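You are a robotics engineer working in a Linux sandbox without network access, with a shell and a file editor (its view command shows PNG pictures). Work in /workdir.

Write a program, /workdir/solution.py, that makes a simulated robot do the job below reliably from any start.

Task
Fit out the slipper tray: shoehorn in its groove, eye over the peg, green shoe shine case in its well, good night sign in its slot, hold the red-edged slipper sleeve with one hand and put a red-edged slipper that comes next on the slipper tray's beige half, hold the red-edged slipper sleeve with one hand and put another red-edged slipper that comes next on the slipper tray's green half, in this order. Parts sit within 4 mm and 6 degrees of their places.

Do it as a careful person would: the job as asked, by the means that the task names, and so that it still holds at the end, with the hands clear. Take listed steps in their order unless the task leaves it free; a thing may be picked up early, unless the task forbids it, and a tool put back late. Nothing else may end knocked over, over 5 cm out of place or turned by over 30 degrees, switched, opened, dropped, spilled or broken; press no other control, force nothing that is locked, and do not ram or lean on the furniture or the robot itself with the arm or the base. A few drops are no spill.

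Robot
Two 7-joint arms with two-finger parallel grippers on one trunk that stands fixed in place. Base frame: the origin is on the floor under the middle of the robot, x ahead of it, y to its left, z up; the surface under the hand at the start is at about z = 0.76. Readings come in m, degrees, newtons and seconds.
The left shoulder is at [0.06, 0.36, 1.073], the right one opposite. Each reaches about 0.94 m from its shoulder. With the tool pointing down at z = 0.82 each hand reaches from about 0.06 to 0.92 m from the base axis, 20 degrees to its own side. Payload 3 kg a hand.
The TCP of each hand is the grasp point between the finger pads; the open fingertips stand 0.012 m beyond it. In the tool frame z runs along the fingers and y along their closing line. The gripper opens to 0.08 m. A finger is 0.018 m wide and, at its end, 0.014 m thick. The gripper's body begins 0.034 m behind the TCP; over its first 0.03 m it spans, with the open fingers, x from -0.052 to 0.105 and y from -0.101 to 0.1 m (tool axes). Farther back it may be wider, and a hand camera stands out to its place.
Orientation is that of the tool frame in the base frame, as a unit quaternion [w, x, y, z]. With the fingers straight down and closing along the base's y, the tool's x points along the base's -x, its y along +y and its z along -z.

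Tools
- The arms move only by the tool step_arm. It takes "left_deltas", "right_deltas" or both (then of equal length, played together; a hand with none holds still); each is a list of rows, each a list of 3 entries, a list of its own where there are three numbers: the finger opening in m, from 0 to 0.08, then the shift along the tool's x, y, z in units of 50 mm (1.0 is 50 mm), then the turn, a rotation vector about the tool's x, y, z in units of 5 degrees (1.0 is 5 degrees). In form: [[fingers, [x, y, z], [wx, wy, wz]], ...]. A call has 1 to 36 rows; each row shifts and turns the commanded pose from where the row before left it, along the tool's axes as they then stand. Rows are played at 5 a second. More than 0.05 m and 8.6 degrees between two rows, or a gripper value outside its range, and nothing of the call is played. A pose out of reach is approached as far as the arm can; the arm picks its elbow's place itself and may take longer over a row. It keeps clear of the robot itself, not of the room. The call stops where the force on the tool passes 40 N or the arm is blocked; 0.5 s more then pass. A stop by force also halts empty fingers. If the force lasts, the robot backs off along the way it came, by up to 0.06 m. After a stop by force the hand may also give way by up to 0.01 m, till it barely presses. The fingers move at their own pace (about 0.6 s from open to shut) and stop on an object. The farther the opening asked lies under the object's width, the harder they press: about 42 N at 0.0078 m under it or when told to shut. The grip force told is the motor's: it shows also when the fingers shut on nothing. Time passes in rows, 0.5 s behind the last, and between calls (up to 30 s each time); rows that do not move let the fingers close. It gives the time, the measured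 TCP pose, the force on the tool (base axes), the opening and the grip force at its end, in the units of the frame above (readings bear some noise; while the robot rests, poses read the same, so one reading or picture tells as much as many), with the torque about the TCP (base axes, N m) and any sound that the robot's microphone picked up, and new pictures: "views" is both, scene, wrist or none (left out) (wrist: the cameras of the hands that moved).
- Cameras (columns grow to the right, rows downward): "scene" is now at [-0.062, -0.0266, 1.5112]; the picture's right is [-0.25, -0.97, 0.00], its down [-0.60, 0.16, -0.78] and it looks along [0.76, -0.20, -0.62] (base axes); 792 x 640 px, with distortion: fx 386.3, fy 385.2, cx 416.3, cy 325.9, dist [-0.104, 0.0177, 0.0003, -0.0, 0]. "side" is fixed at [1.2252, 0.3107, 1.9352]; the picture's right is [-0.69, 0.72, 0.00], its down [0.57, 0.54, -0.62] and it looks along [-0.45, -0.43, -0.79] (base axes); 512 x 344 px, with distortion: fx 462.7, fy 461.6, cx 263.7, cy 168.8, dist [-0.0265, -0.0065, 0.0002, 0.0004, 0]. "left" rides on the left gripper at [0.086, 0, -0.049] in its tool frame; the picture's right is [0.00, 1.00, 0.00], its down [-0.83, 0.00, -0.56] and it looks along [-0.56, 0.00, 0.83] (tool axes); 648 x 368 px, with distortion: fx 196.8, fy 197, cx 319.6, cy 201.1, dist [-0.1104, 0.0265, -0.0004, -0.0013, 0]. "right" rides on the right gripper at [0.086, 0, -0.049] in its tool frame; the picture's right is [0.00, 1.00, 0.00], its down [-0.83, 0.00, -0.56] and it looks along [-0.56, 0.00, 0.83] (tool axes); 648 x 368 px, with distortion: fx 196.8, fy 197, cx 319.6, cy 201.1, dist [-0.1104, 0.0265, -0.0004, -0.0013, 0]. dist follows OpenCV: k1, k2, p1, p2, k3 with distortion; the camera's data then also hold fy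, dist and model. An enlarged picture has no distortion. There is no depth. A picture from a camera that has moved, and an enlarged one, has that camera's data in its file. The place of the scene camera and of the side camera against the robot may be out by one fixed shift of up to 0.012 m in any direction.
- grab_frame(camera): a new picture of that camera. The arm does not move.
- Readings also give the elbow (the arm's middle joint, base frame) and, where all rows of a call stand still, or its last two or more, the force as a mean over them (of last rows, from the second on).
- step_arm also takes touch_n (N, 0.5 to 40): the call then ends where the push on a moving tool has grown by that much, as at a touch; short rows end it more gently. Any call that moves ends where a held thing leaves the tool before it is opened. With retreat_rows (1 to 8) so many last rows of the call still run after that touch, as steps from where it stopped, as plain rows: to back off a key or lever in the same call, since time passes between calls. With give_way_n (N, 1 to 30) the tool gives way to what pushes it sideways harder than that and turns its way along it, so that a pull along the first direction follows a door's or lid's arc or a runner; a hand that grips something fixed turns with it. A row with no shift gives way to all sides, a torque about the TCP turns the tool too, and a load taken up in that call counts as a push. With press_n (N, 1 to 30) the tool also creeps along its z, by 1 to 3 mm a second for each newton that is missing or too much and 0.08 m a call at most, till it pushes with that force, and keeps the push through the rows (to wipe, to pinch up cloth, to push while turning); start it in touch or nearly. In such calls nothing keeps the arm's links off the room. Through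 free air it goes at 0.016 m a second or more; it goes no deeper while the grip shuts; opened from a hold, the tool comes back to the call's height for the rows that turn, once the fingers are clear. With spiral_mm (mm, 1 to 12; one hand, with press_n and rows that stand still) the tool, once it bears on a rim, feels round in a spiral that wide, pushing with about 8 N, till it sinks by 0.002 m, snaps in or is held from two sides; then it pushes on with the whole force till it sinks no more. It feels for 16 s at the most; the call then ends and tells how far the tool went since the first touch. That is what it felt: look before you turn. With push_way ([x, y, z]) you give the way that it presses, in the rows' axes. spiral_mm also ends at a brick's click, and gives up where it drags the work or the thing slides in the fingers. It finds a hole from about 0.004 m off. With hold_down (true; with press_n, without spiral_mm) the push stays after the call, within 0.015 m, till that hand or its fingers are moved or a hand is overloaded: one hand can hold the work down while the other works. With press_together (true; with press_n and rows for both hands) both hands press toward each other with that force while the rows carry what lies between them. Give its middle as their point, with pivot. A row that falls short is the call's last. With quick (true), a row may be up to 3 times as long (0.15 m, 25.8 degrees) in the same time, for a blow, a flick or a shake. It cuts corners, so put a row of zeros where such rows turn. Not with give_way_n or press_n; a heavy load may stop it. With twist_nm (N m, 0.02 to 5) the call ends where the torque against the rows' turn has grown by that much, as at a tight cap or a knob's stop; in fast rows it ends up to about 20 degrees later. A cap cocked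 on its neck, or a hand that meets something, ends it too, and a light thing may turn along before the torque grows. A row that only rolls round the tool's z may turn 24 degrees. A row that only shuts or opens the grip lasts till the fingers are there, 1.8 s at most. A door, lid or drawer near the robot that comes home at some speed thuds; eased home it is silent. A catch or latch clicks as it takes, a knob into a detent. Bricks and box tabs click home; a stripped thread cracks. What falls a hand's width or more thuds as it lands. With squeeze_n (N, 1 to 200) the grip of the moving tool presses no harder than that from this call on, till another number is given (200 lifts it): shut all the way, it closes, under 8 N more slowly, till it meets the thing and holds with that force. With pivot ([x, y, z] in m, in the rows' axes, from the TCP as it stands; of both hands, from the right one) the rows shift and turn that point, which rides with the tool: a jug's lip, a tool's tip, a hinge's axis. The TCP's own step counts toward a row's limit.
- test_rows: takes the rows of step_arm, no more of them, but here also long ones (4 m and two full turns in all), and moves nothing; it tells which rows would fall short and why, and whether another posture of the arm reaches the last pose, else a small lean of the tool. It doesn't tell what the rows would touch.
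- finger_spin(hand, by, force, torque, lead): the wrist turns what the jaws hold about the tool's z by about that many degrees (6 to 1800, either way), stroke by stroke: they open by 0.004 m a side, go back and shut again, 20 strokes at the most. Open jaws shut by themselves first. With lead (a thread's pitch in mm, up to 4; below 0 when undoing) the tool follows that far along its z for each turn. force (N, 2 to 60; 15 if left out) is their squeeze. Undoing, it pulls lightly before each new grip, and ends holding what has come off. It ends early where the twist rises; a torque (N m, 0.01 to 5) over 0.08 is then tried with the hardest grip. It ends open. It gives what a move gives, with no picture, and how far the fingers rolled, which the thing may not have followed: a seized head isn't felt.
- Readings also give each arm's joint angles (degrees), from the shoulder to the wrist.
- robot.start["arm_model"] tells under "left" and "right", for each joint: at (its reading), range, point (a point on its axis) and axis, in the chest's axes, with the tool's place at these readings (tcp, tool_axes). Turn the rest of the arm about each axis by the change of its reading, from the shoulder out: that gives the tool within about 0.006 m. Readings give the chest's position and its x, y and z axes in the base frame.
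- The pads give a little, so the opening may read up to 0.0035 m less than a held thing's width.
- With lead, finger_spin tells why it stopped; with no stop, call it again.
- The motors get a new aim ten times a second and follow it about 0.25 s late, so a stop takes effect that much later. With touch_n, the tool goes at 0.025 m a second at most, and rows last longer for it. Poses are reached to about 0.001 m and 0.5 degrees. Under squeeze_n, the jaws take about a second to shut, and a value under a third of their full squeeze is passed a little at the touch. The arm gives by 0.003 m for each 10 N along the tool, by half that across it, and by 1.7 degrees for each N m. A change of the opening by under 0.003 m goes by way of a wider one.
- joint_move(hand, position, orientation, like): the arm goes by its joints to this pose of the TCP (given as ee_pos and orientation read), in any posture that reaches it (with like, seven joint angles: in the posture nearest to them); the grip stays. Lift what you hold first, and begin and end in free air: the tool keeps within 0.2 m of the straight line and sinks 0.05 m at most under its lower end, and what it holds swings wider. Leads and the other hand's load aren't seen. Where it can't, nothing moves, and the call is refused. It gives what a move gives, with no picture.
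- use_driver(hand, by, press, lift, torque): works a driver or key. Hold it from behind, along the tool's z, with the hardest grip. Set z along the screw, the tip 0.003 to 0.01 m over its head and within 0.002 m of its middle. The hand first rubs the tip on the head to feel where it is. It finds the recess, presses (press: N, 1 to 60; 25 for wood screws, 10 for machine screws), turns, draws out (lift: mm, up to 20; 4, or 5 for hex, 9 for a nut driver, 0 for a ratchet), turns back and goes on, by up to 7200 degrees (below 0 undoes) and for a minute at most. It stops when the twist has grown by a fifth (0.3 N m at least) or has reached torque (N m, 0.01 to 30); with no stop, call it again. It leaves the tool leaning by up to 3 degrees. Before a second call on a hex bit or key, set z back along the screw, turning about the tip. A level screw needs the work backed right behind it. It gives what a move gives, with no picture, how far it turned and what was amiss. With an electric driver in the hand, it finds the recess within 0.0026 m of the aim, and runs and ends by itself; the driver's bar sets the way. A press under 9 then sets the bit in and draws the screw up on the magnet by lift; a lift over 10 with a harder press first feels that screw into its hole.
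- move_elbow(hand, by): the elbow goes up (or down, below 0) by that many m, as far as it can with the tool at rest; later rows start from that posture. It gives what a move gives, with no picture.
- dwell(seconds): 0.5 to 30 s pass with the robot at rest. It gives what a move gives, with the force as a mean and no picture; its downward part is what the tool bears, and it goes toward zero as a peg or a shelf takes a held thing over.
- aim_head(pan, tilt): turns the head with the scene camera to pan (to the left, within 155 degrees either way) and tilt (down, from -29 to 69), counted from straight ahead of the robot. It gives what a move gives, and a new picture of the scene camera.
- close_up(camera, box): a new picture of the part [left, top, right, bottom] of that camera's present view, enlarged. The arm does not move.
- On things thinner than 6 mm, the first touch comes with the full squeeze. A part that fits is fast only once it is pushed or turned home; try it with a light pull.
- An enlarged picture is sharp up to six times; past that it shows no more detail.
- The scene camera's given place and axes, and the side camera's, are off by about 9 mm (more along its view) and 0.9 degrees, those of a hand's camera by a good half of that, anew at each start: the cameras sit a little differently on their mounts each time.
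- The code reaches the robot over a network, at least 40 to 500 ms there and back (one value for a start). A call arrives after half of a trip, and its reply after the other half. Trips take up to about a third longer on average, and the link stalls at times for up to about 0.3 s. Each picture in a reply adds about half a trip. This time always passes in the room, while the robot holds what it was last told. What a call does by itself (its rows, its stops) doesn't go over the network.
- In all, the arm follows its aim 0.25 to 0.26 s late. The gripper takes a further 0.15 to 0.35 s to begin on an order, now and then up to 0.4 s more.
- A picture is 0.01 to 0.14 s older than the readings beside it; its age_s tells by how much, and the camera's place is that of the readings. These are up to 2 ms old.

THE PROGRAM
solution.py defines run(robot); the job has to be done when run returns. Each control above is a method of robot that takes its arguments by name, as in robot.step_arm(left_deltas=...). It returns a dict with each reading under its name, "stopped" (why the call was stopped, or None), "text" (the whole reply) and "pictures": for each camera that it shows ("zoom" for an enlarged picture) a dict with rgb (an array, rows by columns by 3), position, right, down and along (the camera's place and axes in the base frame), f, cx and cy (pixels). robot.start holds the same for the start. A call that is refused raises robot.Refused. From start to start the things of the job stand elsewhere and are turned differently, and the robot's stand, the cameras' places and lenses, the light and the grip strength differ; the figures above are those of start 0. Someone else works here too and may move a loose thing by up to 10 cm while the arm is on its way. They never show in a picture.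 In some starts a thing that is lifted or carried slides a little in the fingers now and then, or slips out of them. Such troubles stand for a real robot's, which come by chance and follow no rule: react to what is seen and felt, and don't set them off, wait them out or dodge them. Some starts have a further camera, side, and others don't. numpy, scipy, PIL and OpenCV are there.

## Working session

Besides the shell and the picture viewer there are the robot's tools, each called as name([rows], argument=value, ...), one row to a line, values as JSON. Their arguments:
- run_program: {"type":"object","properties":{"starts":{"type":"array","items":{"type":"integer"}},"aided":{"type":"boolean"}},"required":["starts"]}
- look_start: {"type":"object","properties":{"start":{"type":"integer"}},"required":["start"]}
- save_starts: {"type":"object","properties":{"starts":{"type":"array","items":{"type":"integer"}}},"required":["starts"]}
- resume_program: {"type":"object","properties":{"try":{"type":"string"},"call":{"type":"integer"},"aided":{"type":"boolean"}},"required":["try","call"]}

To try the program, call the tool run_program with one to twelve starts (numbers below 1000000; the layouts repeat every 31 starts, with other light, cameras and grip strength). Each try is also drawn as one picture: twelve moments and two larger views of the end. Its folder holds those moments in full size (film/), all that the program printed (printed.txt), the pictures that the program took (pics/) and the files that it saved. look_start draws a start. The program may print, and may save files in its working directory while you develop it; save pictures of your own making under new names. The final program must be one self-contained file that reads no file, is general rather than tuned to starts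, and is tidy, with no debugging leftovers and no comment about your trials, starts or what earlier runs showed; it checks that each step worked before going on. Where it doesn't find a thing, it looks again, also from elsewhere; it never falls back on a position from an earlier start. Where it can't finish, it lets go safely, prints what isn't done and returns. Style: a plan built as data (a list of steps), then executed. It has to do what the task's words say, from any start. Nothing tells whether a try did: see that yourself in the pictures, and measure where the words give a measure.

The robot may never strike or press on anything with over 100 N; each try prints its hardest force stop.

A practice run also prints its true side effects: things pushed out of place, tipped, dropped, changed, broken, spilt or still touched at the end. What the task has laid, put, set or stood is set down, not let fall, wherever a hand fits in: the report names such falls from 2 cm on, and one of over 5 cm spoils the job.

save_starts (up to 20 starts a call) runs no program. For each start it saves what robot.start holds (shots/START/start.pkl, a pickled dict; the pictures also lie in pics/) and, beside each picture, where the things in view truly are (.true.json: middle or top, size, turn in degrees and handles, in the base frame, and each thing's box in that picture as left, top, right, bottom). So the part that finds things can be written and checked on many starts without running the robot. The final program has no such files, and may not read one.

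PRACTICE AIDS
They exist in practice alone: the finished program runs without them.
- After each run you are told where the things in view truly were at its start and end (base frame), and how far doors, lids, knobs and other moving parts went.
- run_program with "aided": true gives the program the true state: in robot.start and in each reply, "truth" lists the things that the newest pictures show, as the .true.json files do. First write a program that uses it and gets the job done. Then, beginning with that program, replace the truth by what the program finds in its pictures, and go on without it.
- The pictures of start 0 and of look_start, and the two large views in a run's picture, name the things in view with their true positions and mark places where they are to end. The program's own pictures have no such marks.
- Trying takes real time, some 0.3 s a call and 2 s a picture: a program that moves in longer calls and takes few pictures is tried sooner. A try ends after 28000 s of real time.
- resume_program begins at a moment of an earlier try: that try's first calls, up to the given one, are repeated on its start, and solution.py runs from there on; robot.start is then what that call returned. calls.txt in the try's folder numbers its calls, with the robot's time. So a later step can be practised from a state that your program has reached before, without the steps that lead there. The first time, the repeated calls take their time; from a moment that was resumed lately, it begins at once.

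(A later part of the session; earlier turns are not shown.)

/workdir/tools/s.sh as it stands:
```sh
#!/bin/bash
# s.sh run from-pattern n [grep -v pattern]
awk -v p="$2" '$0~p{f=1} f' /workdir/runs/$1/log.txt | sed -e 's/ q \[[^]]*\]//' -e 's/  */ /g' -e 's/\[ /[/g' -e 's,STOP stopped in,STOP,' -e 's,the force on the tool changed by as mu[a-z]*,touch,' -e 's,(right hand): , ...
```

run_program(starts=[31,33,34,38,42,44,47,49,51,52,56,59], aided=true)

```text
start 31: the program ran to its end; ended at 189 s after 74 calls; force stops 0; side effects: none; picture: runs/031_start31/film.png
truly, at the start (base frame, m): shoehorn middle [0.48, -0.258, 0.768], turned -5.0 degrees; shoe shine case middle [0.607, -0.334, 0.773], turned 150.0 degrees; good night sign middle [0.598, -0.147, 0.792], turned -112.0 degrees; red-edged slipper middle [0.59, 0.096, 0.773]; red-edged slipper sleeve middle [0.59, 0.074, 0.769]; slipper tray's beige half top [0.89, -0.324, 0.765], turned -90.0 degrees; red-edged slipper middle [0.59, 0.095, 0.764]; slipper tray's green half top [0.759, -0.324, 0.765], turned -90.0 degrees; coaster middle [0.76, 0.145, 0.763], turned -90.0 degrees; sponge middle [0.755, -0.02, 0.776]; coaster middle [0.76, 0.27, 0.763], turned -90.0 degrees; sign holder middle [0.598, -0.147, 0.767], turned -112.0 degrees; slipper tray middle [0.834, -0.3, 0.775], turned -90.0 degrees
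truly, at the end (base frame, m): shoehorn middle [0.711, -0.177, 0.79], turned 95.0 degrees; shoe shine case middle [0.622, -0.25, 0.773], turned 149.0 degrees; good night sign middle [0.598, -0.147, 0.792], turned -112.0 degrees; red-edged slipper middle [0.59, 0.096, 0.773]; red-edged slipper sleeve middle [0.59, 0.074, 0.769]; slipper tray's beige half top [0.862, -0.324, 0.765], turned -91.0 degrees; red-edged slipper middle [0.59, 0.095, 0.764]; slipper tray's green half top [0.731, -0.322, 0.765], turned -91.0 degrees; sign holder middle [0.598, -0.147, 0.767], turned -112.0 degrees; slipper tray middle [0.806, -0.299, 0.775], turned -91.0 degrees
74s the held thing left the tool; the commanded pose is now the measured one
115s the shoehorn is nowhere to be seen
157s the shoehorn is nowhere to be seen
176s there is no way to grip the shoehorn
181s there is no way to grip the shoehorn
181s Not done:
clock 189.1

start 33: the program ran to its end; ended at 380 s after 250 calls; force stops 0; side effects: none; picture: runs/031_start33/film.png
truly, at the start (base frame, m): shoehorn middle [0.519, -0.161, 0.768], turned -175.0 degrees; shoe shine case middle [0.628, -0.274, 0.773], turned -114.0 degrees; good night sign middle [0.625, -0.091, 0.792], turned -75.0 degrees; red-edged slipper middle [0.59, 0.146, 0.773]; red-edged slipper sleeve middle [0.59, 0.124, 0.769]; slipper tray's beige half top [0.89, -0.274, 0.765], turned -90.0 degrees; red-edged slipper middle [0.59, 0.145, 0.764]; slipper tray's green half top [0.759, -0.274, 0.765], turned -90.0 degrees; coaster middle [0.76, 0.195, 0.763], turned -90.0 degrees; sign holder middle [0.625, -0.091, 0.767], turned -75.0 degrees; sponge middle [0.755, 0.03, 0.776]; coaster middle [0.76, 0.32, 0.763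], turned -90.0 degrees
truly, at the end (base frame, m): shoehorn middle [0.832, -0.072, 0.78], turned -89.0 degrees; shoe shine case middle [0.698, -0.075, 0.785], turned -89.0 degrees; good night sign middle [0.938, -0.248, 0.792], turned -89.0 degrees; red-edged slipper middle [0.857, -0.248, 0.769]; red-edged slipper sleeve middle [0.596, 0.14, 0.772]; slipper tray's beige half top [0.86, -0.25, 0.765], turned -89.0 degrees; red-edged slipper middle [0.726, -0.252, 0.769]; slipper tray's green half top [0.729, -0.253, 0.765], turned -89.0 degrees; coaster middle [0.76, 0.195, 0.763], turned -90.0 degrees; coaster middle [0.76, 0.32, 0.763], turned -90.0 degrees; sign holder middle [0.625, -0.091, 0.767], turned -75.0 degrees; sponge middle [0.755, 0.03, 0.776]; slipper tray middle [0.803, -0.227, 0.775], turned -89.0 degrees; slipper sleeve middle [0.774, -0.609, 0.769]
186s the slipper for the beige half does not lie right
220s the slipper for the beige half does not lie right
251s the slipper for the beige half does not lie right
285s the slipper for the beige half does not lie right
366s The slipper tray is fitted out.
clock 379.4

start 34: the program ran to its end; ended at 380 s after 334 calls; force stops 0; side effects: none; picture: runs/031_start34/film.png
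truly, at the start (base frame, m): shoehorn middle [0.506, -0.134, 0.768], turned 156.0 degrees; shoe shine case middle [0.489, -0.005, 0.773], turned 44.0 degrees; good night sign middle [0.625, 0.014, 0.792], turned -78.0 degrees; red-edged slipper middle [0.59, 0.245, 0.764]; red-edged slipper sleeve middle [0.59, 0.224, 0.769]; slipper tray's beige half top [0.89, -0.174, 0.765], turned -90.0 degrees; red-edged slipper middle [0.59, 0.246, 0.773]; slipper tray's green half top [0.759, -0.174, 0.765], turned -90.0 degrees; sign holder middle [0.625, 0.014, 0.767], turned -78.0 degrees; coaster middle [0.76, 0.295, 0.763], turned -90.0 degrees; coaster middle [0.76, 0.42, 0.763], turned -90.0 degrees; sponge middle [0.755, 0.13, 0.776]; slipper tray middle [0.834, -0.15, 0.775], turned -90.0 degrees
truly, at the end (base frame, m): shoehorn middle [0.831, 0.003, 0.78], turned -91.0 degrees; shoe shine case middle [0.697, 0.006, 0.798], turned 88.0 degrees; good night sign middle [0.669, 0.028, 0.782], turned -87.0 degrees; red-edged slipper middle [0.59, 0.245, 0.764]; red-edged slipper sleeve middle [0.59, 0.224, 0.769]; slipper tray's beige half top [0.851, -0.175, 0.765], turned -91.0 degrees; red-edged slipper middle [0.59, 0.246, 0.773]; slipper tray's green half top [0.72, -0.172, 0.765], turned -91.0 degrees; slipper sleeve middle [0.774, -0.509, 0.769]; grey-edged slipper middle [0.776, -0.53, 0.776]; grey-edged slipper middle [0.774, -0.531, 0.764]; coaster middle [0.76, 0.42, 0.763], turned -90.0 degrees; slipper tray middle [0.795, -0.15, 0.775], turned -91.0 degrees; coaster middle [0.76, 0.295, 0.763], turned -90.0 degrees
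127s the shoe shine case does not go into its seat
188s the shoe shine case does not go into its seat
249s the shoe shine case does not go into its seat
309s the shoe shine case does not go into its seat
370s the shoe shine case does not go into its seat
370s Not done:
clock 380.2

start 38: the program ran to its end; ended at 122 s after 74 calls; force stops 0; side effects: none; picture: runs/031_start38/film.png
truly, at the start (base frame, m): shoehorn middle [0.522, -0.074, 0.768], turned -7.0 degrees; shoe shine case middle [0.625, -0.093, 0.773], turned 157.0 degrees; good night sign middle [0.635, 0.021, 0.792], turned -87.0 degrees; red-edged slipper middle [0.59, 0.246, 0.773]; red-edged slipper sleeve middle [0.59, 0.224, 0.769]; slipper tray's beige half top [0.89, -0.174, 0.765], turned -90.0 degrees; red-edged slipper middle [0.59, 0.245, 0.764]; slipper tray's green half top [0.759, -0.174, 0.765], turned -90.0 degrees; coaster middle [0.76, 0.295, 0.763], turned -90.0 degrees; sponge middle [0.755, 0.13, 0.776]; coaster middle [0.76, 0.42, 0.763], turned -90.0 degrees; sign holder middle [0.635, 0.021, 0.767], turned -87.0 degrees; slipper tray middle [0.834, -0.15, 0.775], turned -90.0 degrees; slipper sleeve middle [0.774, -0.509, 0.769]; grey-edged slipper middle [0.776, -0.53, 0.776]; grey-edged slipper middle [0.774, -0.531, 0.764]
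truly, at the end (base frame, m): shoehorn middle [0.83, 0.002, 0.78], turned -91.0 degrees; shoe shine case middle [0.695, 0.006, 0.785], turned 89.0 degrees; good night sign middle [0.63, 0.021, 0.792], turned -89.0 degrees; red-edged slipper middle [0.59, 0.246, 0.773]; red-edged slipper sleeve middle [0.59, 0.224, 0.769]; slipper tray's beige half top [0.85, -0.175, 0.765], turned -91.0 degrees; red-edged slipper middle [0.59, 0.245, 0.764]; slipper tray's green half top [0.719, -0.173, 0.765], turned -91.0 degrees; slipper sleeve middle [0.774, -0.509, 0.769]; grey-edged slipper middle [0.776, -0.53, 0.776]; grey-edged slipper middle [0.774, -0.531, 0.764]; coaster middle [0.76, 0.42, 0.763], turned -90.0 degrees; slipper tray middle [0.794, -0.15, 0.775], turned -91.0 degrees; coaster middle [0.76, 0.295, 0.763], turned -90.0 degrees
107s there is no way to grip the good night sign
112s there is no way to grip the good night sign
113s there is no way to grip the good night sign
114s there is no way to grip the good night sign
115s there is no way to grip the good night sign
115s Not done:
clock 122.3

start 42: the program ran to its end; ended at 143 s after 100 calls; force stops 0; side effects: none; picture: runs/031_start42/film.png
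truly, at the start (base frame, m): shoehorn middle [0.58, -0.35, 0.768], turned -81.0 degrees; shoe shine case middle [0.515, -0.257, 0.773], turned 81.0 degrees; good night sign middle [0.617, -0.168, 0.792], turned -62.0 degrees; red-edged slipper middle [0.59, 0.095, 0.764]; red-edged slipper sleeve middle [0.59, 0.074, 0.769]; slipper tray's beige half top [0.89, -0.324, 0.765], turned -90.0 degrees; red-edged slipper middle [0.59, 0.096, 0.773]; slipper tray's green half top [0.759, -0.324, 0.765], turned -90.0 degrees; coaster middle [0.76, 0.145, 0.763], turned -90.0 degrees; sponge middle [0.755, -0.02, 0.776]; coaster middle [0.76, 0.27, 0.763], turned -90.0 degrees; sign holder middle [0.617, -0.168, 0.767], turned -62.0 degrees; wooden tray middle [0.99, 0.115, 0.791], turned -90.0 degrees
truly, at the end (base frame, m): shoehorn middle [0.832, -0.148, 0.78], turned -91.0 degrees; shoe shine case middle [0.699, -0.145, 0.785], turned 89.0 degrees; good night sign middle [0.89, -0.327, 0.767], turned -91.0 degrees; red-edged slipper middle [0.59, 0.095, 0.764]; red-edged slipper sleeve middle [0.59, 0.074, 0.769]; slipper tray's beige half top [0.853, -0.326, 0.765], turned -91.0 degrees; red-edged slipper middle [0.59, 0.096, 0.773]; slipper tray's green half top [0.722, -0.323, 0.765], turned -91.0 degrees; sign holder middle [0.618, -0.168, 0.767], turned -61.0 degrees; slipper tray middle [0.797, -0.301, 0.775], turned -91.0 degrees
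82s the shoe shine case does not lie right in its seat
123s the good night sign cannot be made out in the fingers
125s the good night sign cannot be made out in the fingers
128s the good night sign cannot be made out in the fingers
130s the good night sign cannot be made out in the fingers
132s the good night sign cannot be made out in the fingers
132s Not done:
clock 143.3

start 44: the program ran to its end; ended at 328 s after 200 calls; force stops 0; side effects: none; picture: runs/031_start44/film.png
truly, at the start (base frame, m): shoehorn middle [0.538, -0.203, 0.768], turned -165.0 degrees; shoe shine case middle [0.63, -0.301, 0.773], turned -82.0 degrees; good night sign middle [0.632, -0.166, 0.792], turned -97.0 degrees; red-edged slipper middle [0.59, 0.096, 0.773]; red-edged slipper sleeve middle [0.59, 0.074, 0.769]; slipper tray's beige half top [0.89, -0.324, 0.765], turned -90.0 degrees; red-edged slipper middle [0.59, 0.095, 0.764]; slipper tray's green half top [0.759, -0.324, 0.765], turned -90.0 degrees; coaster middle [0.76, 0.145, 0.763], turned -90.0 degrees; sponge middle [0.755, -0.02, 0.776]; coaster middle [0.76, 0.27, 0.763], turned -90.0 degrees; sign holder middle [0.632, -0.166, 0.767], turned -97.0 degrees; wooden tray middle [0.99, 0.115, 0.791], turned -90.0 degrees
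truly, at the end (base frame, m): shoehorn middle [0.84, -0.147, 0.78], turned -91.0 degrees; shoe shine case middle [0.705, -0.144, 0.785], turned -91.0 degrees; good night sign middle [0.938, -0.328, 0.792], turned -91.0 degrees; red-edged slipper middle [0.813, -0.594, 0.768]; red-edged slipper sleeve middle [0.592, 0.083, 0.771]; slipper tray's beige half top [0.861, -0.325, 0.765], turned -91.0 degrees; red-edged slipper middle [0.744, -0.306, 0.772]; slipper tray's green half top [0.73, -0.323, 0.765], turned -91.0 degrees; sign holder middle [0.631, -0.166, 0.767], turned -98.0 degrees; coaster middle [0.76, 0.145, 0.763], turned -90.0 degrees; coaster middle [0.76, 0.27, 0.763], turned -90.0 degrees; slipper tray middle [0.805, -0.3, 0.775], turned -91.0 degrees; sponge middle [0.755, -0.02, 0.776]
51s the fingers met something on their way down to the shoehorn
200s the held thing left the tool; the commanded pose is now the measured one
216s out of reach
284s out of reach
289s out of reach
314s the fingers met something on their way down to the heel
314s Not done:
clock 328.1

start 47: the program ran to its end; ended at 330 s after 201 calls; force stops 0; side effects: none; picture: runs/031_start47/film.png
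truly, at the start (base frame, m): shoehorn middle [0.525, -0.149, 0.768], turned -58.0 degrees; shoe shine case middle [0.64, -0.145, 0.773], turned -4.0 degrees; good night sign middle [0.647, 0.009, 0.792], turned -103.0 degrees; red-edged slipper middle [0.59, 0.245, 0.764]; red-edged slipper sleeve middle [0.59, 0.224, 0.769]; slipper tray's beige half top [0.89, -0.174, 0.765], turned -90.0 degrees; red-edged slipper middle [0.59, 0.246, 0.773]; slipper tray's green half top [0.759, -0.174, 0.765], turned -90.0 degrees; sign holder middle [0.647, 0.009, 0.767], turned -103.0 degrees; sponge middle [0.755, 0.13, 0.776]; coaster middle [0.76, 0.295, 0.763], turned -90.0 degrees; slipper tray middle [0.834, -0.15, 0.775], turned -90.0 degrees
truly, at the end (base frame, m): shoehorn middle [0.826, 0.001, 0.78], turned -92.0 degrees; shoe shine case middle [0.692, 0.005, 0.785], turned 88.0 degrees; good night sign middle [0.922, -0.18, 0.792], turned -92.0 degrees; red-edged slipper middle [0.588, 0.236, 0.773]; red-edged slipper sleeve middle [0.589, 0.233, 0.775]; slipper tray's beige half top [0.844, -0.177, 0.765], turned -92.0 degrees; red-edged slipper middle [0.588, 0.24, 0.764]; slipper tray's green half top [0.714, -0.172, 0.765], turned -92.0 degrees; coaster middle [0.76, 0.295, 0.763], turned -90.0 degrees; coaster middle [0.76, 0.42, 0.763], turned -90.0 degrees; slipper sleeve middle [0.774, -0.509, 0.769]; grey-edged slipper middle [0.776, -0.53, 0.776]; grey-edged slipper middle [0.774, -0.531, 0.764]; sponge middle [0.755, 0.13, 0.776]; slipper tray middle [0.789, -0.151, 0.775], turned -92.0 degrees
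74s the shoe shine case cannot be made out in the fingers
76s the shoe shine case cannot be made out in the fingers
260s out of reach
274s out of reach
288s out of reach
303s out of reach
317s out of reach
317s Not done:
clock 330.3

start 49: the program ran to its end; ended at 465 s after 263 calls; force stops 0; side effects: none; picture: runs/031_start49/film.png
truly, at the start (base frame, m): shoehorn middle [0.556, -0.119, 0.768], turned -171.0 degrees; shoe shine case middle [0.601, -0.33, 0.773], turned 72.0 degrees; good night sign middle [0.638, -0.186, 0.792], turned -106.0 degrees; red-edged slipper middle [0.59, 0.145, 0.764]; red-edged slipper sleeve middle [0.59, 0.124, 0.769]; slipper tray's beige half top [0.89, -0.274, 0.765], turned -90.0 degrees; red-edged slipper middle [0.59, 0.146, 0.773]; slipper tray's green half top [0.759, -0.274, 0.765], turned -90.0 degrees; sponge middle [0.755, 0.03, 0.776]; coaster middle [0.76, 0.195, 0.763], turned -90.0 degrees; coaster middle [0.76, 0.32, 0.763], turned -90.0 degrees; sign holder middle [0.638, -0.186, 0.767], turned -106.0 degrees
truly, at the end (base frame, m): shoehorn middle [0.84, -0.095, 0.78], turned -92.0 degrees; shoe shine case middle [0.705, -0.092, 0.785], turned 89.0 degrees; good night sign middle [0.938, -0.277, 0.792], turned -91.0 degrees; red-edged slipper middle [0.846, -0.257, 0.769]; red-edged slipper sleeve middle [0.593, 0.166, 0.771]; slipper tray's beige half top [0.859, -0.274, 0.765], turned -91.0 degrees; red-edged slipper middle [0.592, 0.097, 0.764]; slipper tray's green half top [0.728, -0.271, 0.765], turned -91.0 degrees; sign holder middle [0.635, -0.186, 0.767], turned -102.0 degrees; coaster middle [0.76, 0.195, 0.763], turned -90.0 degrees; coaster middle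 [0.76, 0.32, 0.763], turned -90.0 degrees; slipper tray middle [0.804, -0.249, 0.775], turned -91.0 degrees; sponge middle [0.755, 0.03, 0.776]; slipper sleeve middle [0.774, -0.609, 0.769]; grey-edged slipper middle [0.776, -0.63, 0.776]
63s the held thing left the tool; the commanded pose is now the measured one
124s the shoe shine case does not lie right in its seat
293s the slipper for the beige half does not lie right
330s the slipper for the beige half does not lie right
369s the slipper for the beige half does not lie right
409s the slipper for the beige half does not lie right
449s the slipper for the beige half does not lie right
449s Not done:
clock 464.7

start 51: the program ran to its end; ended at 95 s after 76 calls; force stops 0; side effects: none; picture: runs/031_start51/film.png
truly, at the start (base frame, m): shoehorn middle [0.504, -0.028, 0.768], turned 14.0 degrees; shoe shine case middle [0.618, -0.12, 0.773], turned 103.0 degrees; good night sign middle [0.611, 0.011, 0.792], turned -92.0 degrees; red-edged slipper middle [0.59, 0.246, 0.773]; red-edged slipper sleeve middle [0.59, 0.224, 0.769]; slipper tray's beige half top [0.89, -0.174, 0.765], turned -90.0 degrees; red-edged slipper middle [0.59, 0.245, 0.764]; slipper tray's green half top [0.759, -0.174, 0.765], turned -90.0 degrees; sign holder middle [0.611, 0.011, 0.767], turned -92.0 degrees; coaster middle [0.76, 0.295, 0.763], turned -90.0 degrees; sponge middle [0.755, 0.13, 0.776]; coaster middle [0.76, 0.42, 0.763], turned -90.0 degrees; slipper tray middle [0.834, -0.15, 0.775], turned -90.0 degrees
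truly, at the end (base frame, m): shoehorn middle [0.828, 0.004, 0.78], turned -91.0 degrees; shoe shine case middle [0.695, 0.006, 0.785], turned 89.0 degrees; good night sign middle [0.61, 0.037, 0.793], turned -80.0 degrees; red-edged slipper middle [0.59, 0.246, 0.773]; red-edged slipper sleeve middle [0.59, 0.225, 0.769]; slipper tray's beige half top [0.849, -0.174, 0.765], turned -91.0 degrees; red-edged slipper middle [0.59, 0.245, 0.764]; slipper tray's green half top [0.718, -0.172, 0.765], turned -91.0 degrees; slipper sleeve middle [0.774, -0.509, 0.769]; grey-edged slipper middle [0.776, -0.53, 0.776]; grey-edged slipper middle [0.774, -0.531, 0.764]; coaster middle [0.76, 0.42, 0.763], turned -90.0 degrees; slipper tray middle [0.793, -0.149, 0.775], turned -91.0 degrees; coaster middle [0.76, 0.295, 0.763], turned -90.0 degrees
85s there is no way to grip the good night sign
87s there is no way to grip the good night sign
88s there is no way to grip the good night sign
88s there is no way to grip the good night sign
89s there is no way to grip the good night sign
89s Not done:
clock 95.4

start 52: the program ran to its end; ended at 277 s after 168 calls; force stops 0; side effects: none; picture: runs/031_start52/film.png
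truly, at the start (base frame, m): shoehorn middle [0.501, -0.11, 0.768], turned 145.0 degrees; shoe shine case middle [0.634, -0.23, 0.773], turned 163.0 degrees; good night sign middle [0.628, -0.13, 0.792], turned -75.0 degrees; red-edged slipper middle [0.59, 0.146, 0.773]; red-edged slipper sleeve middle [0.59, 0.124, 0.769]; slipper tray's beige half top [0.89, -0.274, 0.765], turned -90.0 degrees; red-edged slipper middle [0.59, 0.145, 0.764]; slipper tray's green half top [0.759, -0.274, 0.765], turned -90.0 degrees; sign holder middle [0.628, -0.13, 0.767], turned -75.0 degrees; coaster middle [0.76, 0.195, 0.763], turned -90.0 degrees; sponge middle [0.755, 0.03, 0.776]; coaster middle [0.76, 0.32, 0.763], turned -90.0 degrees; slipper tray middle [0.834, -0.25, 0.775], turned -90.0 degrees; slipper sleeve middle [0.774, -0.609, 0.769]
truly, at the end (base frame, m): shoehorn middle [0.838, -0.098, 0.78], turned -90.0 degrees; shoe shine case middle [0.705, -0.097, 0.785], turned -90.0 degrees; good night sign middle [0.939, -0.275, 0.792], turned -90.0 degrees; red-edged slipper middle [0.87, -0.27, 0.769]; red-edged slipper sleeve middle [0.594, 0.166, 0.772]; slipper tray's beige half top [0.861, -0.275, 0.765], turned -90.0 degrees; red-edged slipper middle [0.593, 0.095, 0.764]; slipper tray's green half top [0.73, -0.275, 0.765], turned -90.0 degrees; sign holder middle [0.628, -0.13, 0.767], turned -75.0 degrees; coaster middle [0.76, 0.195, 0.763], turned -90.0 degrees; coaster middle [0.76, 0.32, 0.763], turned -90.0 degrees; slipper tray middle [0.805, -0.251, 0.775], turned -90.0 degrees; sponge middle [0.755, 0.03, 0.776]; slipper sleeve middle [0.774, -0.609, 0.769]; grey-edged slipper middle [0.776, -0.63, 0.776]
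198s the slipper for the beige half does not lie right
220s the fingers did not close on the heel
234s out of reach
248s out of reach
263s out of reach
263s Not done:
clock 277.0

start 56: the program ran to its end; ended at 285 s after 127 calls; force stops 0; side effects: none; picture: runs/031_start56/film.png
truly, at the start (base frame, m): shoehorn middle [0.526, -0.197, 0.768], turned -106.0 degrees; shoe shine case middle [0.604, -0.296, 0.773], turned -156.0 degrees; good night sign middle [0.651, -0.169, 0.792], turned -93.0 degrees; red-edged slipper middle [0.59, 0.095, 0.764]; red-edged slipper sleeve middle [0.59, 0.074, 0.769]; slipper tray's beige half top [0.89, -0.324, 0.765], turned -90.0 degrees; red-edged slipper middle [0.59, 0.096, 0.773]; slipper tray's green half top [0.759, -0.324, 0.765], turned -90.0 degrees; sign holder middle [0.651, -0.169, 0.767], turned -93.0 degrees; slipper tray middle [0.834, -0.3, 0.775], turned -90.0 degrees
truly, at the end (base frame, m): shoehorn middle [0.84, -0.146, 0.78], turned -91.0 degrees; shoe shine case middle [0.705, -0.144, 0.785], turned -91.0 degrees; good night sign middle [0.645, -0.169, 0.792], turned -91.0 degrees; red-edged slipper middle [0.59, 0.095, 0.764]; red-edged slipper sleeve middle [0.59, 0.074, 0.769]; slipper tray's beige half top [0.861, -0.324, 0.765], turned -91.0 degrees; red-edged slipper middle [0.59, 0.096, 0.773]; slipper tray's green half top [0.73, -0.322, 0.765], turned -91.0 degrees; sign holder middle [0.645, -0.169, 0.767], turned -91.0 degrees; slipper tray middle [0.805, -0.299, 0.775], turned -91.0 degrees
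94s the shoe shine case does not lie right in its seat
154s the shoe shine case is nowhere to be seen
195s the shoe shine case is nowhere to be seen
234s the shoe shine case is nowhere to be seen
273s the shoe shine case is nowhere to be seen
273s Not done:
clock 284.4

start 59: the program ran to its end; ended at 486 s after 282 calls; force stops 0; side effects: none; picture: runs/031_start59/film.png
truly, at the start (base frame, m): shoehorn middle [0.522, -0.013, 0.768], turned -167.0 degrees; shoe shine case middle [0.615, -0.215, 0.773], turned 138.0 degrees; good night sign middle [0.65, -0.008, 0.792], turned -92.0 degrees; red-edged slipper middle [0.59, 0.245, 0.764]; red-edged slipper sleeve middle [0.59, 0.224, 0.769]; slipper tray's beige half top [0.89, -0.174, 0.765], turned -90.0 degrees; red-edged slipper middle [0.59, 0.246, 0.773]; slipper tray's green half top [0.759, -0.174, 0.765], turned -90.0 degrees; coaster middle [0.76, 0.295, 0.763], turned -90.0 degrees; sponge middle [0.755, 0.13, 0.776]; coaster middle [0.76, 0.42, 0.763], turned -90.0 degrees; sign holder middle [0.65, -0.008, 0.767], turned -92.0 degrees
truly, at the end (base frame, m): shoehorn middle [0.825, 0.002, 0.78], turned -92.0 degrees; shoe shine case middle [0.691, 0.006, 0.785], turned -92.0 degrees; good night sign middle [0.921, -0.179, 0.792], turned -92.0 degrees; red-edged slipper middle [0.85, -0.452, 0.776]; red-edged slipper sleeve middle [0.579, 0.245, 0.769]; slipper tray's beige half top [0.844, -0.177, 0.765], turned -92.0 degrees; red-edged slipper middle [0.581, 0.234, 0.764]; slipper tray's green half top [0.713, -0.173, 0.765], turned -92.0 degrees; coaster middle [0.76, 0.295, 0.763], turned -90.0 degrees; coaster middle [0.76, 0.42, 0.763], turned -90.0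 degrees; sponge middle [0.755, 0.13, 0.776]; slipper sleeve middle [0.76, -0.608, 0.769]; grey-edged slipper middle [0.754, -0.628, 0.776]; grey-edged slipper middle [0.751, -0.627, 0.764]; slipper tray middle [0.788, -0.151, 0.775], turned -92.0 degrees; sign holder middle [0.63, -0.007, 0.767], turned -92.0 degrees
215s out of reach
268s the held thing left the tool; the commanded pose is now the measured one
348s the heel does not come out of the sleeve
409s the heel does not come out of the sleeve
470s the heel does not come out of the sleeve
470s Not done:
clock 486.4
```

```bash
cd /workdir; grep -h "PINCH" runs/031*/log.txt | awk '{print $3,$4,$5,$6}' | paste -sd';' ; W=175 tools/s.sh 031_start31 'shoehorn in its' 34 'spot'
```

```text
plain t3.3 w1.5 g24;press t2.6 w1.4 g36;plain t6.7 w2.1 g3;press t6.7 w1.8 g4;plain t3.1 w1.6 g20;press t3.5 w1.9 g22;press t3.1 w1.6 g29;press t6.8 w1.4 g7;plain t6.7 w1.5 g7;press t6.7 w1.8 g3;plain t6.7 w1.8 g4
19.8 == put the shoehorn in its groove, eye over the peg
30.4 #12 move<travel<draw_tray r 2 [791.1 -290.1 825.7 179.8 12. -0.1] F [-1.2, 0.1, -0.1] w79.9/0.2 g0/27 
30.4 fit check_tray #13 share 0.94 change [0.2 -0.1 0. -0.1 -0. 0. ] at [824.6 -324.1 760.5 -0.1 -0. -0. ]
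32.5 #14 move<draw_tray<fit_part r 1 [789.5 -289.5 785.5 180.2 11.8 -0.1] F [0.5, 0.1, 0.3] w79.9/0.2 g0/27 
34.8 #15 feel<draw_tray<fit_part r 5 [789.2 -291.1 778.8 180.2 11.8 -0.1] F [-0.4, 0.3, 0.8] w79.9/0.2 g0/27 STOP row 5 touch 
36.1 #16 press<draw_tray<fit_part r 2 [789.4 -291.1 778.7 180.2 11.8 -0.1] F [-2.1, -0.5, 5.6] w79.9/0.2 g0/27 
38.1 #17 press<draw_tray<fit_part r 5 [753.3 -290. 778.8 180.2 12.2 -0.1] F [2.8, 0.3, 5.0] w79.9/0.2 g0/27 
39.5 #18 move<nudge<draw_tray r 2 [751. -291.8 854.5 180.1 11.9 -0.1] F [0.2, -0.4, -1.3] w79.9/0.2 g0/27 
39.5 fit check_tray #19 share 0.56 change [3.7 0.6 -0.1 -0. -0. -0.3] at [797.3 -323.6 760.4 -0. -0. -0.3]
39.5 fit check_tray #19 share 0.96 change [4.6 0.7 -0. -0. 0. -0.3] at [805.2 -323.5 760.5 -0. 0. -0.3]
41.6 #20 move<travel<draw_tray r 1 [769.8 -289. 824.3 179.6 11.8 -0.2] F [-0.2, 0.2, -0.7] w79.9/0.2 g0/27 
41.6 fit check_tray #21 share 0.93 change [-0. 0.3 0.1 -0. -0. -0. ] at [805.2 -323.2 760.6 -0. -0. -0.3]
43.6 #22 move<draw_tray<fit_part r 1 [770.3 -290.8 786.4 179.6 11.9 -0.2] F [0.5, 0.3, 0.1] w79.9/0.2 g0/27 
46.1 #23 feel<draw_tray<fit_part r 5 [771.2 -290.4 778.8 179.6 11.9 -0.2] F [-0.6, -0.5, 0.4] w79.9/0.2 g0/27 STOP row 5 touch 
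47.4 #24 press<draw_tray<fit_part r 2 [771.3 -290.4 778.8 179.6 11.9 -0.2] F [-2.2, -1.1, 6.1] w79.9/0.2 g0/27 
49.0 #25 press<draw_tray<fit_part r 3 [750.5 -289.2 778.7 179.8 12.3 -0.1] F [3.9, 0.3, 6.4] w79.9/0.2 g0/27 
50.2 #26 move<nudge<draw_tray r 2 [751.1 -289.9 853.3 179.6 11.9 -0.2] F [1.4, -0.6, -0.5] w79.9/0.2 g0/27 
50.2 fit check_tray #27 share 0.96 change [1.2 0.4 0.1 -0. 0. -0.4] at [796.4 -322.8 760.6 -0. 0. -0.7]
59.2 #29 move<travel<pick r 34 [478.3 -248.9 830.9 -94.9 24.6 0. ] F [0.6, 0.7, 0.2] w79.9/36.1 g0/0 
59.2 fit examine #31 share 1.00 change [-0.1 -0.7 0. 0. 0. -0.1] at [484.8 -195.2 760.5 -0. 0. 85.2]
61.8 #32 move<pick<fit_part r 1 [479.8 -249.3 795.1 -94.7 24.7 -0. ] F [-0.4, -0.7, 0.4] w79.9/36.1 g0/0 
63.6 #33 feel<pick<fit_part r 4 [479.5 -249.4 780.6 -94.7 24.6 -0.1] F [0.5, -0.5, -0.6] w79.9/36.1 g0/0 
65.3 #34 grip<pick<fit_part r 2 [479.3 -249.4 780.7 -94.7 24.6 -0.1] F [0.0, 0.6, -1.0] w79.9/21.1 g0/36 
66.8 #35 move<nudge<pick r 3 [479. -248.8 797.2 -94.7 24.6 -0.1] F [0.2, -0.7, -0.8] w79.9/21.1 g0/36 
73.8 #36 move<travel<insert r 36 [780.8 -165.5 830.9 129.6 24.6 0.2] F [0.3, 0.1, -0.7] w79.9/0.3 g0/28 STOP row 31 the held thing left the tool; the comm 
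73.8 PRINT put the shoehorn in its groove, eye over the peg: the right arm did not arrive: stopped in row 31 the held thing left the tool; the commanded pose is now the measur
75.0 #37 move<regroup<carry_out r 1 [779.8 -165.6 849.9 129.6 24.5 0.2] F [0.1, 0.6, -0.5] w79.9/0.3 g0/28 
79.3 #38 move<travel<survey r 16 [660.1 -199.6 1054.5 -0.3 21.7 0.1] F [1.3, 0.5, 0.0] w79.9/0.3 g0/28 
84.9 #40 move<travel<survey r 6 [616.1 -420.6 1055. 0.2 25. -0.1] F [-0.6, 0.8, -0.1] w79.9/0.3 g0/28 
91.7 #42 move<travel<survey r 11 [570.4 28.2 1048.5 24.9 15.2 -0.1] F [0.6, -0.3, 0.7] w79.9/0.3 g0/28 
98.1 #44 move<travel<survey r 9 [599.5 -153.9 1053.9 90.3 25.2 0.4] F [0.1, -0.6, 0.2] w79.9/0.3 g0/28 
107.4 #46 move<travel<survey r 23 [599.8 67. 1044.1 -89.8 42.1 0.1] F [1.3, 0.1, 0.1] w79.9/0.3 g0/28 
114.7 #48 move<travel<survey r 13 [722.5 -250.4 1026.7 -0.1 0.1 -0. ] F [0.1, -0.4, 0.0] w79.9/0.3 g0/28 
114.7 PRINT put the shoehorn in its groove, eye over the peg: the shoehorn is nowhere to be seen
```

```bash
cd /workdir && W=175 tools/s.sh 031_start34 'case in its' 32 'spot'
```

```text
54.5 == put the shoe shine case in its well
57.8 #38 move<travel<pick r 9 [493.9 -12.3 834.3 133.9 12.3 -0.4] F [0.0, -0.7, 0.3] w80.0/48.5 g0/0 
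57.8 fit examine #40 share 0.46 change [-1.3 1. 0. -0. 0. -0.5] at [493.1 -10.2 760.4 0. 0. -46.5]
60.0 #42 move<travel<pick r 1 [488.4 -5.1 834.5 133.6 11.8 0.2] F [0.2, -0.5, 0.2] w80.0/48.5 g0/0 
60.0 fit examine #44 share 0.97 change [-0.1 -0.1 -0. -0. 0. 0.3] at [488. -4.9 760.3 0. 0. -46.4]
61.4 #45 move<pick<fit_part r 1 [488.6 -4.9 803.1 133.6 12. 0.2] F [1.0, -0.6, 0.6] w80.0/48.5 g0/0 
63.1 #46 feel<pick<fit_part r 5 [488.1 -5.2 784.9 133.6 11.8 0.2] F [0.1, 0.5, 0.2] w80.0/48.5 g0/0 
64.5 #47 grip<pick<fit_part r 2 [488. -5.2 784.7 133.6 11.8 0.2] F [-0.2, 0.5, 0.0] w80.0/33.5 g0/29 
65.8 #48 move<nudge<pick r 3 [488.5 -5.1 800.2 133.6 11.8 0.2] F [-0.3, -0.7, -0.4] w80.0/33.5 g0/29 
68.2 #49 move<travel<insert r 9 [656.6 6.4 823.6 178.8 12.1 -0.2] F [-0.3, -0.6, -0.6] w80.0/33.5 g0/29 
68.2 fit gauge #51 share 0.96 change [-0.2 0.4 -0.1 -0. 0.1 0. ] at [656.4 6. 823.7 -178.9 1.8 -19. ]
68.2 fit check_tray #51 share 0.89 change [-0. -0.2 -0.4 0. -0. 0.1] at [785.6 -174.7 760. 0. -0. -1.1]
70.8 #52 move<insert<fit_part r 6 [697.2 5.3 809.7 178.9 11.9 0.1] F [0.5, 0.7, 5.3] w80.0/33.5 g0/29 
71.6 #53 move<nudge<trim r 1 [697.2 5.4 809.6 178.9 11.9 0.1] F [-0.7, -0.9, 8.4] w80.0/33.5 g0/29 
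72.5 #54 move<nudge<trim r 1 [697.2 5.4 809.5 179. 11.9 0. ] F [0.0, -1.9, 12.5] w80.0/33.5 g0/29 
73.8 #55 feel<insert<fit_part r 8 [696.5 5.3 809.6 178.9 11.8 0.1] F [0.7, -0.5, 0.8] w80.0/33.5 g0/29 STOP row 3 touch 
75.8 #56 move<insert<fit_part r 7 [656.4 6.2 822.8 179. 11.8 0. ] F [0.9, -0.4, 0.7] w80.0/33.5 g0/29 
75.8 fit gauge #58 share 0.96 change [0.1 0.2 0. 0. -0.1 -0. ] at [656.5 6. 822.8 179. -1.6 18.4]
75.8 fit check_tray #58 share 0.85 change [-0.1 0. -0.3 0. -0. -0. ] at [785.6 -174.7 760. 0. -0. -1.1]
78.3 #59 move<insert<fit_part r 6 [696.4 5.3 809.7 178.9 11.9 0.1] F [-0.1, -1.6, 5.1] w80.0/33.5 g0/29 
79.2 #60 move<nudge<trim r 1 [696.5 5.4 809.6 178.9 11.9 0.1] F [-0.3, -0.2, 8.9] w80.0/33.5 g0/29 
80.0 #61 move<nudge<trim r 1 [697.2 6.2 809.4 179. 11.8 0.1] F [-1.9, -3.2, 13.4] w80.0/33.5 g0/29 
81.4 #62 feel<insert<fit_part r 8 [696.3 6.4 809.8 178.9 11.9 0.1] F [0.5, -0.2, 1.1] w80.0/33.5 g0/29 STOP row 3 touch 
83.4 #63 move<insert<fit_part r 7 [656.2 6.1 823.4 179. 11.5 0.1] F [0.3, 0.4, -0.7] w80.0/33.5 g0/29 
83.4 fit gauge #65 share 0.95 change [0.5 -0. 0.1 0. -0.1 -0. ] at [656.7 6.1 823.4 178.9 -1.6 17.8]
83.4 fit check_tray #65 share 0.87 change [0.4 0.1 -0.2 0. -0. 0. ] at [786. -174.6 760.1 0. -0. -1.1]
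85.9 #66 move<insert<fit_part r 6 [696.4 5.5 809.5 179. 11.9 0.4] F [-1.0, 0.1, 4.0] w80.0/33.5 g0/29 
86.8 #67 move<nudge<trim r 1 [696.4 5.5 809.5 179. 12.1 0.2] F [-0.5, -0.5, 8.8] w80.0/33.5 g0/29 
87.6 #68 move<nudge<trim r 1 [696.7 5.8 809.4 179.1 11.9 0.4] F [-2.0, -2.3, 13.7] w80.0/33.5 g0/29 
88.8 #69 feel<insert<fit_part r 8 [697. 6.1 809.6 179.1 11.9 0.3] F [0.6, -0.5, 0.2] w80.0/33.5 g0/29 STOP row 3 touch 
90.9 #70 move<insert<fit_part r 7 [656.2 5.9 822.8 178.7 11.9 0.3] F [0.2, -0.9, -0.5] w80.0/33.5 g0/29 
90.9 fit gauge #72 share 0.96 change [-0.2 -0.2 0. 0. -0. -0. ] at [656. 6.1 822.7 178.6 -2.1 18.6]
```

```bash
cd /workdir && cat tools/mont.py; ls runs/031_start34/*.jpg | head -12 | xargs -n1 basename | paste -sd' '; ls runs/031_start34/pics | head -30 | paste -sd' '
```

```text
import sys,cv2,numpy as np
def mont(files,out,cols,scale=1.0,crop=None):
    ims=[]
    for f in files:
        im=cv2.imread(f) if isinstance(f,str) else f
        if crop: im=im[crop[1]:crop[3],crop[0]:crop[2]]
        im=cv2.resize(im,None,fx=scale,fy=scale,interpolation=cv2.INTER_CUBIC if scale>1 else cv2.INTER_AREA)
        if isinstance(f,str): cv2.putText(im,f[-32:],(3,12),0,0.4,(0,255,255),1)
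        ims.append(im)
    h=max(i.shape[0] for i in ims);w=max(i.shape[1] for i in ims)
    rows=(len(ims)+cols-1)//cols
    M=np.zeros((rows*h,cols*w,3),np.uint8)
    for k,i in enumerate(ims): M[k//cols*h:k//cols*h+i.shape[0],k%cols*w:k%cols*w+i.shape[1]]=i
    cv2.imwrite(out,M)
if __name__=='__main__':
    mont(sys.argv[4:],sys.argv[1],int(sys.argv[2]),float(sys.argv[3]))
v013_0.jpg v019_0.jpg v023_0.jpg v023_1.jpg v030_0.jpg v030_1.jpg v036_0.jpg v036_1.jpg v040_0.jpg v040_1.jpg v044_0.jpg v044_1.jpg
000_left.json 000_left.png 000_right.json 000_right.png 000_scene.json 000_scene.png 000_side.json 000_side.png 003_right.json 003_right.png 006_right.json 006_right.png 008_right.json 008_right.png 011_right.json 011_right.png 013_right.json 013_right.png 016_right.json 016_right.png 023_right.json 023_right.png 027_right.json 027_right.png 028_zoom.json 028_zoom.png 035_right.json 035_right.png 036_zoom.json 036_zoom.png
```

```bash
cd /workdir/runs && python3 ../tools/mont.py /tmp/m.png 3 0.62 031_start34/pics/000_side.png 031_start34/v019_0.jpg 031_start34/v051_0.jpg 031_start51/v0{19,67}_0.jpg $(ls 031_start51/pics/*right.png | tail -1) $(ls 031_start38/pics/*right.png | tail -1) $(ls 031_start42/v*_0.jpg | tail -1) $(ls 031_start42/v*_0.jpg | tail -6|head -1) 2>&1 | tail -1; ls 031_start51/v*_0.jpg | xargs -n1 basename | paste -sd' '
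```

```text
v013_0.jpg v019_0.jpg v021_0.jpg v027_0.jpg v031_0.jpg v038_0.jpg v045_0.jpg v049_0.jpg v056_0.jpg v063_0.jpg
```

```bash
cd /workdir/runs && python3 ../tools/mont.py /tmp/m.png 3 0.66 031_start34/pics/003_right.png 031_start34/v019_0.jpg 031_start34/v051_0.jpg 031_start51/v0{27,63}_0.jpg $(ls 031_start51/pics/*right.png | tail -1) $(ls 031_start38/pics/*right.png | tail -1) $(ls 031_start42/v*_0.jpg | tail -1) $(ls 031_start42/v*_0.jpg | tail -6|head -1) 2>&1 | tail -1
```

```text
(no output)
```

View /tmp/m.png

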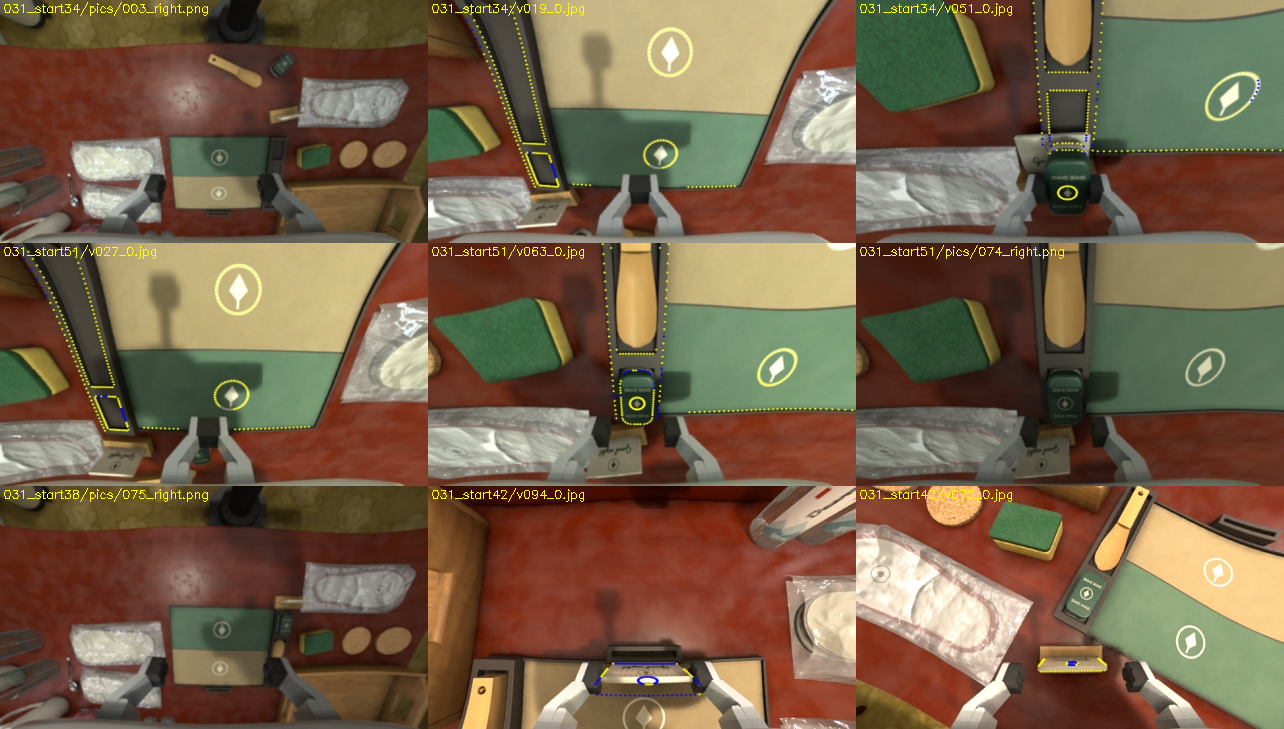

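```bash
cd /workdir && W=150 tools/s.sh 031_start34 'find the slipper' 42 'fit check|nudge<trim' | grep -v "calibrate" | sed -e 's/ w[0-9.]*\/\([0-9.]*\) g[0-9]*\// \1 g/'; cd runs; python3 ../tools/mont.py /tmp/m.png 3 0.66 031_start34/v0{23,30,36,40}_0.jpg 031_start51/v0{31,38}_0.jpg
```

```text
0.0 == find the slipper tray
3.8 #2 move<travel<survey r 5 [661.4 -200.1 1054.6 -0.1 21.8 -0. ] F [0.7, 0.1, 0.7] 80.1 g0 
3.8 spot slipper tray [816.7 -178.8 760. -0. 0. 0.5]
15.5 spot slipper tray [816.7 -178.8 760. -0. 0. 0.5]
15.5 spot slipper tray [827.1 -173.7 760. 0. 0. 0.1]
15.5 spot slipper tray [818.3 -171.3 760. -0. 0. -1.9]
15.5 spot slipper tray [816.3 -170.6 760. 0. 0. 0.4]
15.5 spot slipper tray [817. -172.3 760. -0. -0. -2.2]
15.5 spot shoehorn [479.9 -192.7 760.4 0. -0. -113.9]
15.5 spot shoe shine case [493.3 -11.9 760.4 0. -0. 134.1]
15.5 spot good night sign [720.1 -795.6 765.2 -0. -0. 11.5]
15.5 spot slipper sleeve [588.8 64.2 760.4 0. -0. 90. ]
15.5 == put the shoehorn in its groove, eye over the peg
26.4 #12 move<travel<draw_tray r 2 [789.8 -140.7 825.3 180.3 11.9 0. ] F [-0.1, -0.7, -0.3] 0.0 g22 
27.8 #14 move<draw_tray<fit_part r 1 [790.1 -140.9 785.1 180.3 11.9 0. ] F [0.4, -0.4, -0.5] 0.0 g22 
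29.7 #15 feel<draw_tray<fit_part r 5 [789.4 -140.7 778.9 180.3 11.9 0. ] F [-0.4, 0.2, 0.6] 0.0 g23 STOP row 5 touch 
30.8 #16 press<draw_tray<fit_part r 2 [789.6 -141. 778.9 180.3 12. 0. ] F [-2.7, -0.7, 4.5] 0.0 g23 
32.6 #17 press<draw_tray<fit_part r 6 [743.5 -141.1 778.9 180.3 12.3 -0.1] F [2.6, 0.4, 5.9] 0.0 g22 
33.7 #18 move<nudge<draw_tray r 2 [742.3 -141.8 854.9 180.3 11.9 0. ] F [0.9, -0.1, -1.1] 0.0 g23 
38.0 #21 move<travel<pick r 15 [501.4 -141.2 830.1 66. 24.9 -0.2] F [-0.2, 0.3, -0.5] 36.1 g0 
38.0 fit examine #23 share 1.00 change [-0.9 0. 0. 0. 0. -0. ] at [480.3 -191.9 760.4 0. 0. -113.9]
39.4 #24 move<pick<fit_part r 1 [502.4 -141.8 795. 65.9 24.9 -0.2] F [0.7, -0.4, 0.6] 36.1 g0 
40.8 #25 feel<pick<fit_part r 4 [502.7 -141.6 780. 66. 24.9 -0.2] F [0.5, 0.0, 0.1] 36.1 g0 
42.3 #26 grip<pick<fit_part r 2 [502.6 -141.7 779.9 66. 24.9 -0.2] F [0.7, 0.5, -0.6] 21.3 g29 
43.5 #27 move<nudge<pick r 3 [502.4 -142. 794.9 66. 24.9 -0.2] F [0.0, 0.1, -0.5] 21.3 g29 
47.6 #28 move<travel<insert r 17 [838.4 2.3 818.5 178.7 25. -0.2] F [0.4, -0.5, 0.6] 21.3 g29 
47.6 fit gauge #30 share 0.88 change [-0.1 0.1 -1. -0.1 0.4 0.1] at [837.9 2.2 819.4 175.5 -2.2 39.4]
49.3 #31 move<insert<fit_part r 2 [838.6 2.4 810.9 178.7 24.4 -0.2] F [0.7, 0.8, 0.4] 21.3 g29 
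52.0 #32 feel<insert<fit_part r 10 [838.9 2.8 796. 178.7 24.4 -0.2] F [-0.6, 0.6, -0.3] 21.3 g29 
53.2 #33 grip<let_go<insert r 2 [838.8 2.6 796.1 178.7 24.4 -0.2] F [-0.1, -0.5, 0.8] 30.3 g0 
54.5 #34 move<nudge<let_go r 3 [838.4 2.2 834.3 178.7 24.3 -0.2] F [0.0, -1.2, 0.5] 30.3 g0 
54.5 fit is_seated #36 share 1.00 change [0.5 0.1 0.9 0.1 0.1 -0. ] at [893.7 1. 773.3 0.1 0.1 -1.2]
54.5 == put the shoe shine case in its well
57.8 #38 move<travel<pick r 9 [493.9 -12.3 834.3 133.9 12.3 -0.4] F [0.0, -0.7, 0.3] 48.5 g0 
57.8 fit examine #40 share 0.46 change [-1.3 1. 0. -0. 0. -0.5] at [493.1 -10.2 760.4 0. 0. -46.5]
57.8 spot shoe shine case [488.2 -4.9 760.3 -0. 0. 133.3]
60.0 #42 move<travel<pick r 1 [488.4 -5.1 834.5 133.6 11.8 0.2] F [0.2, -0.5, 0.2] 48.5 g0 
```

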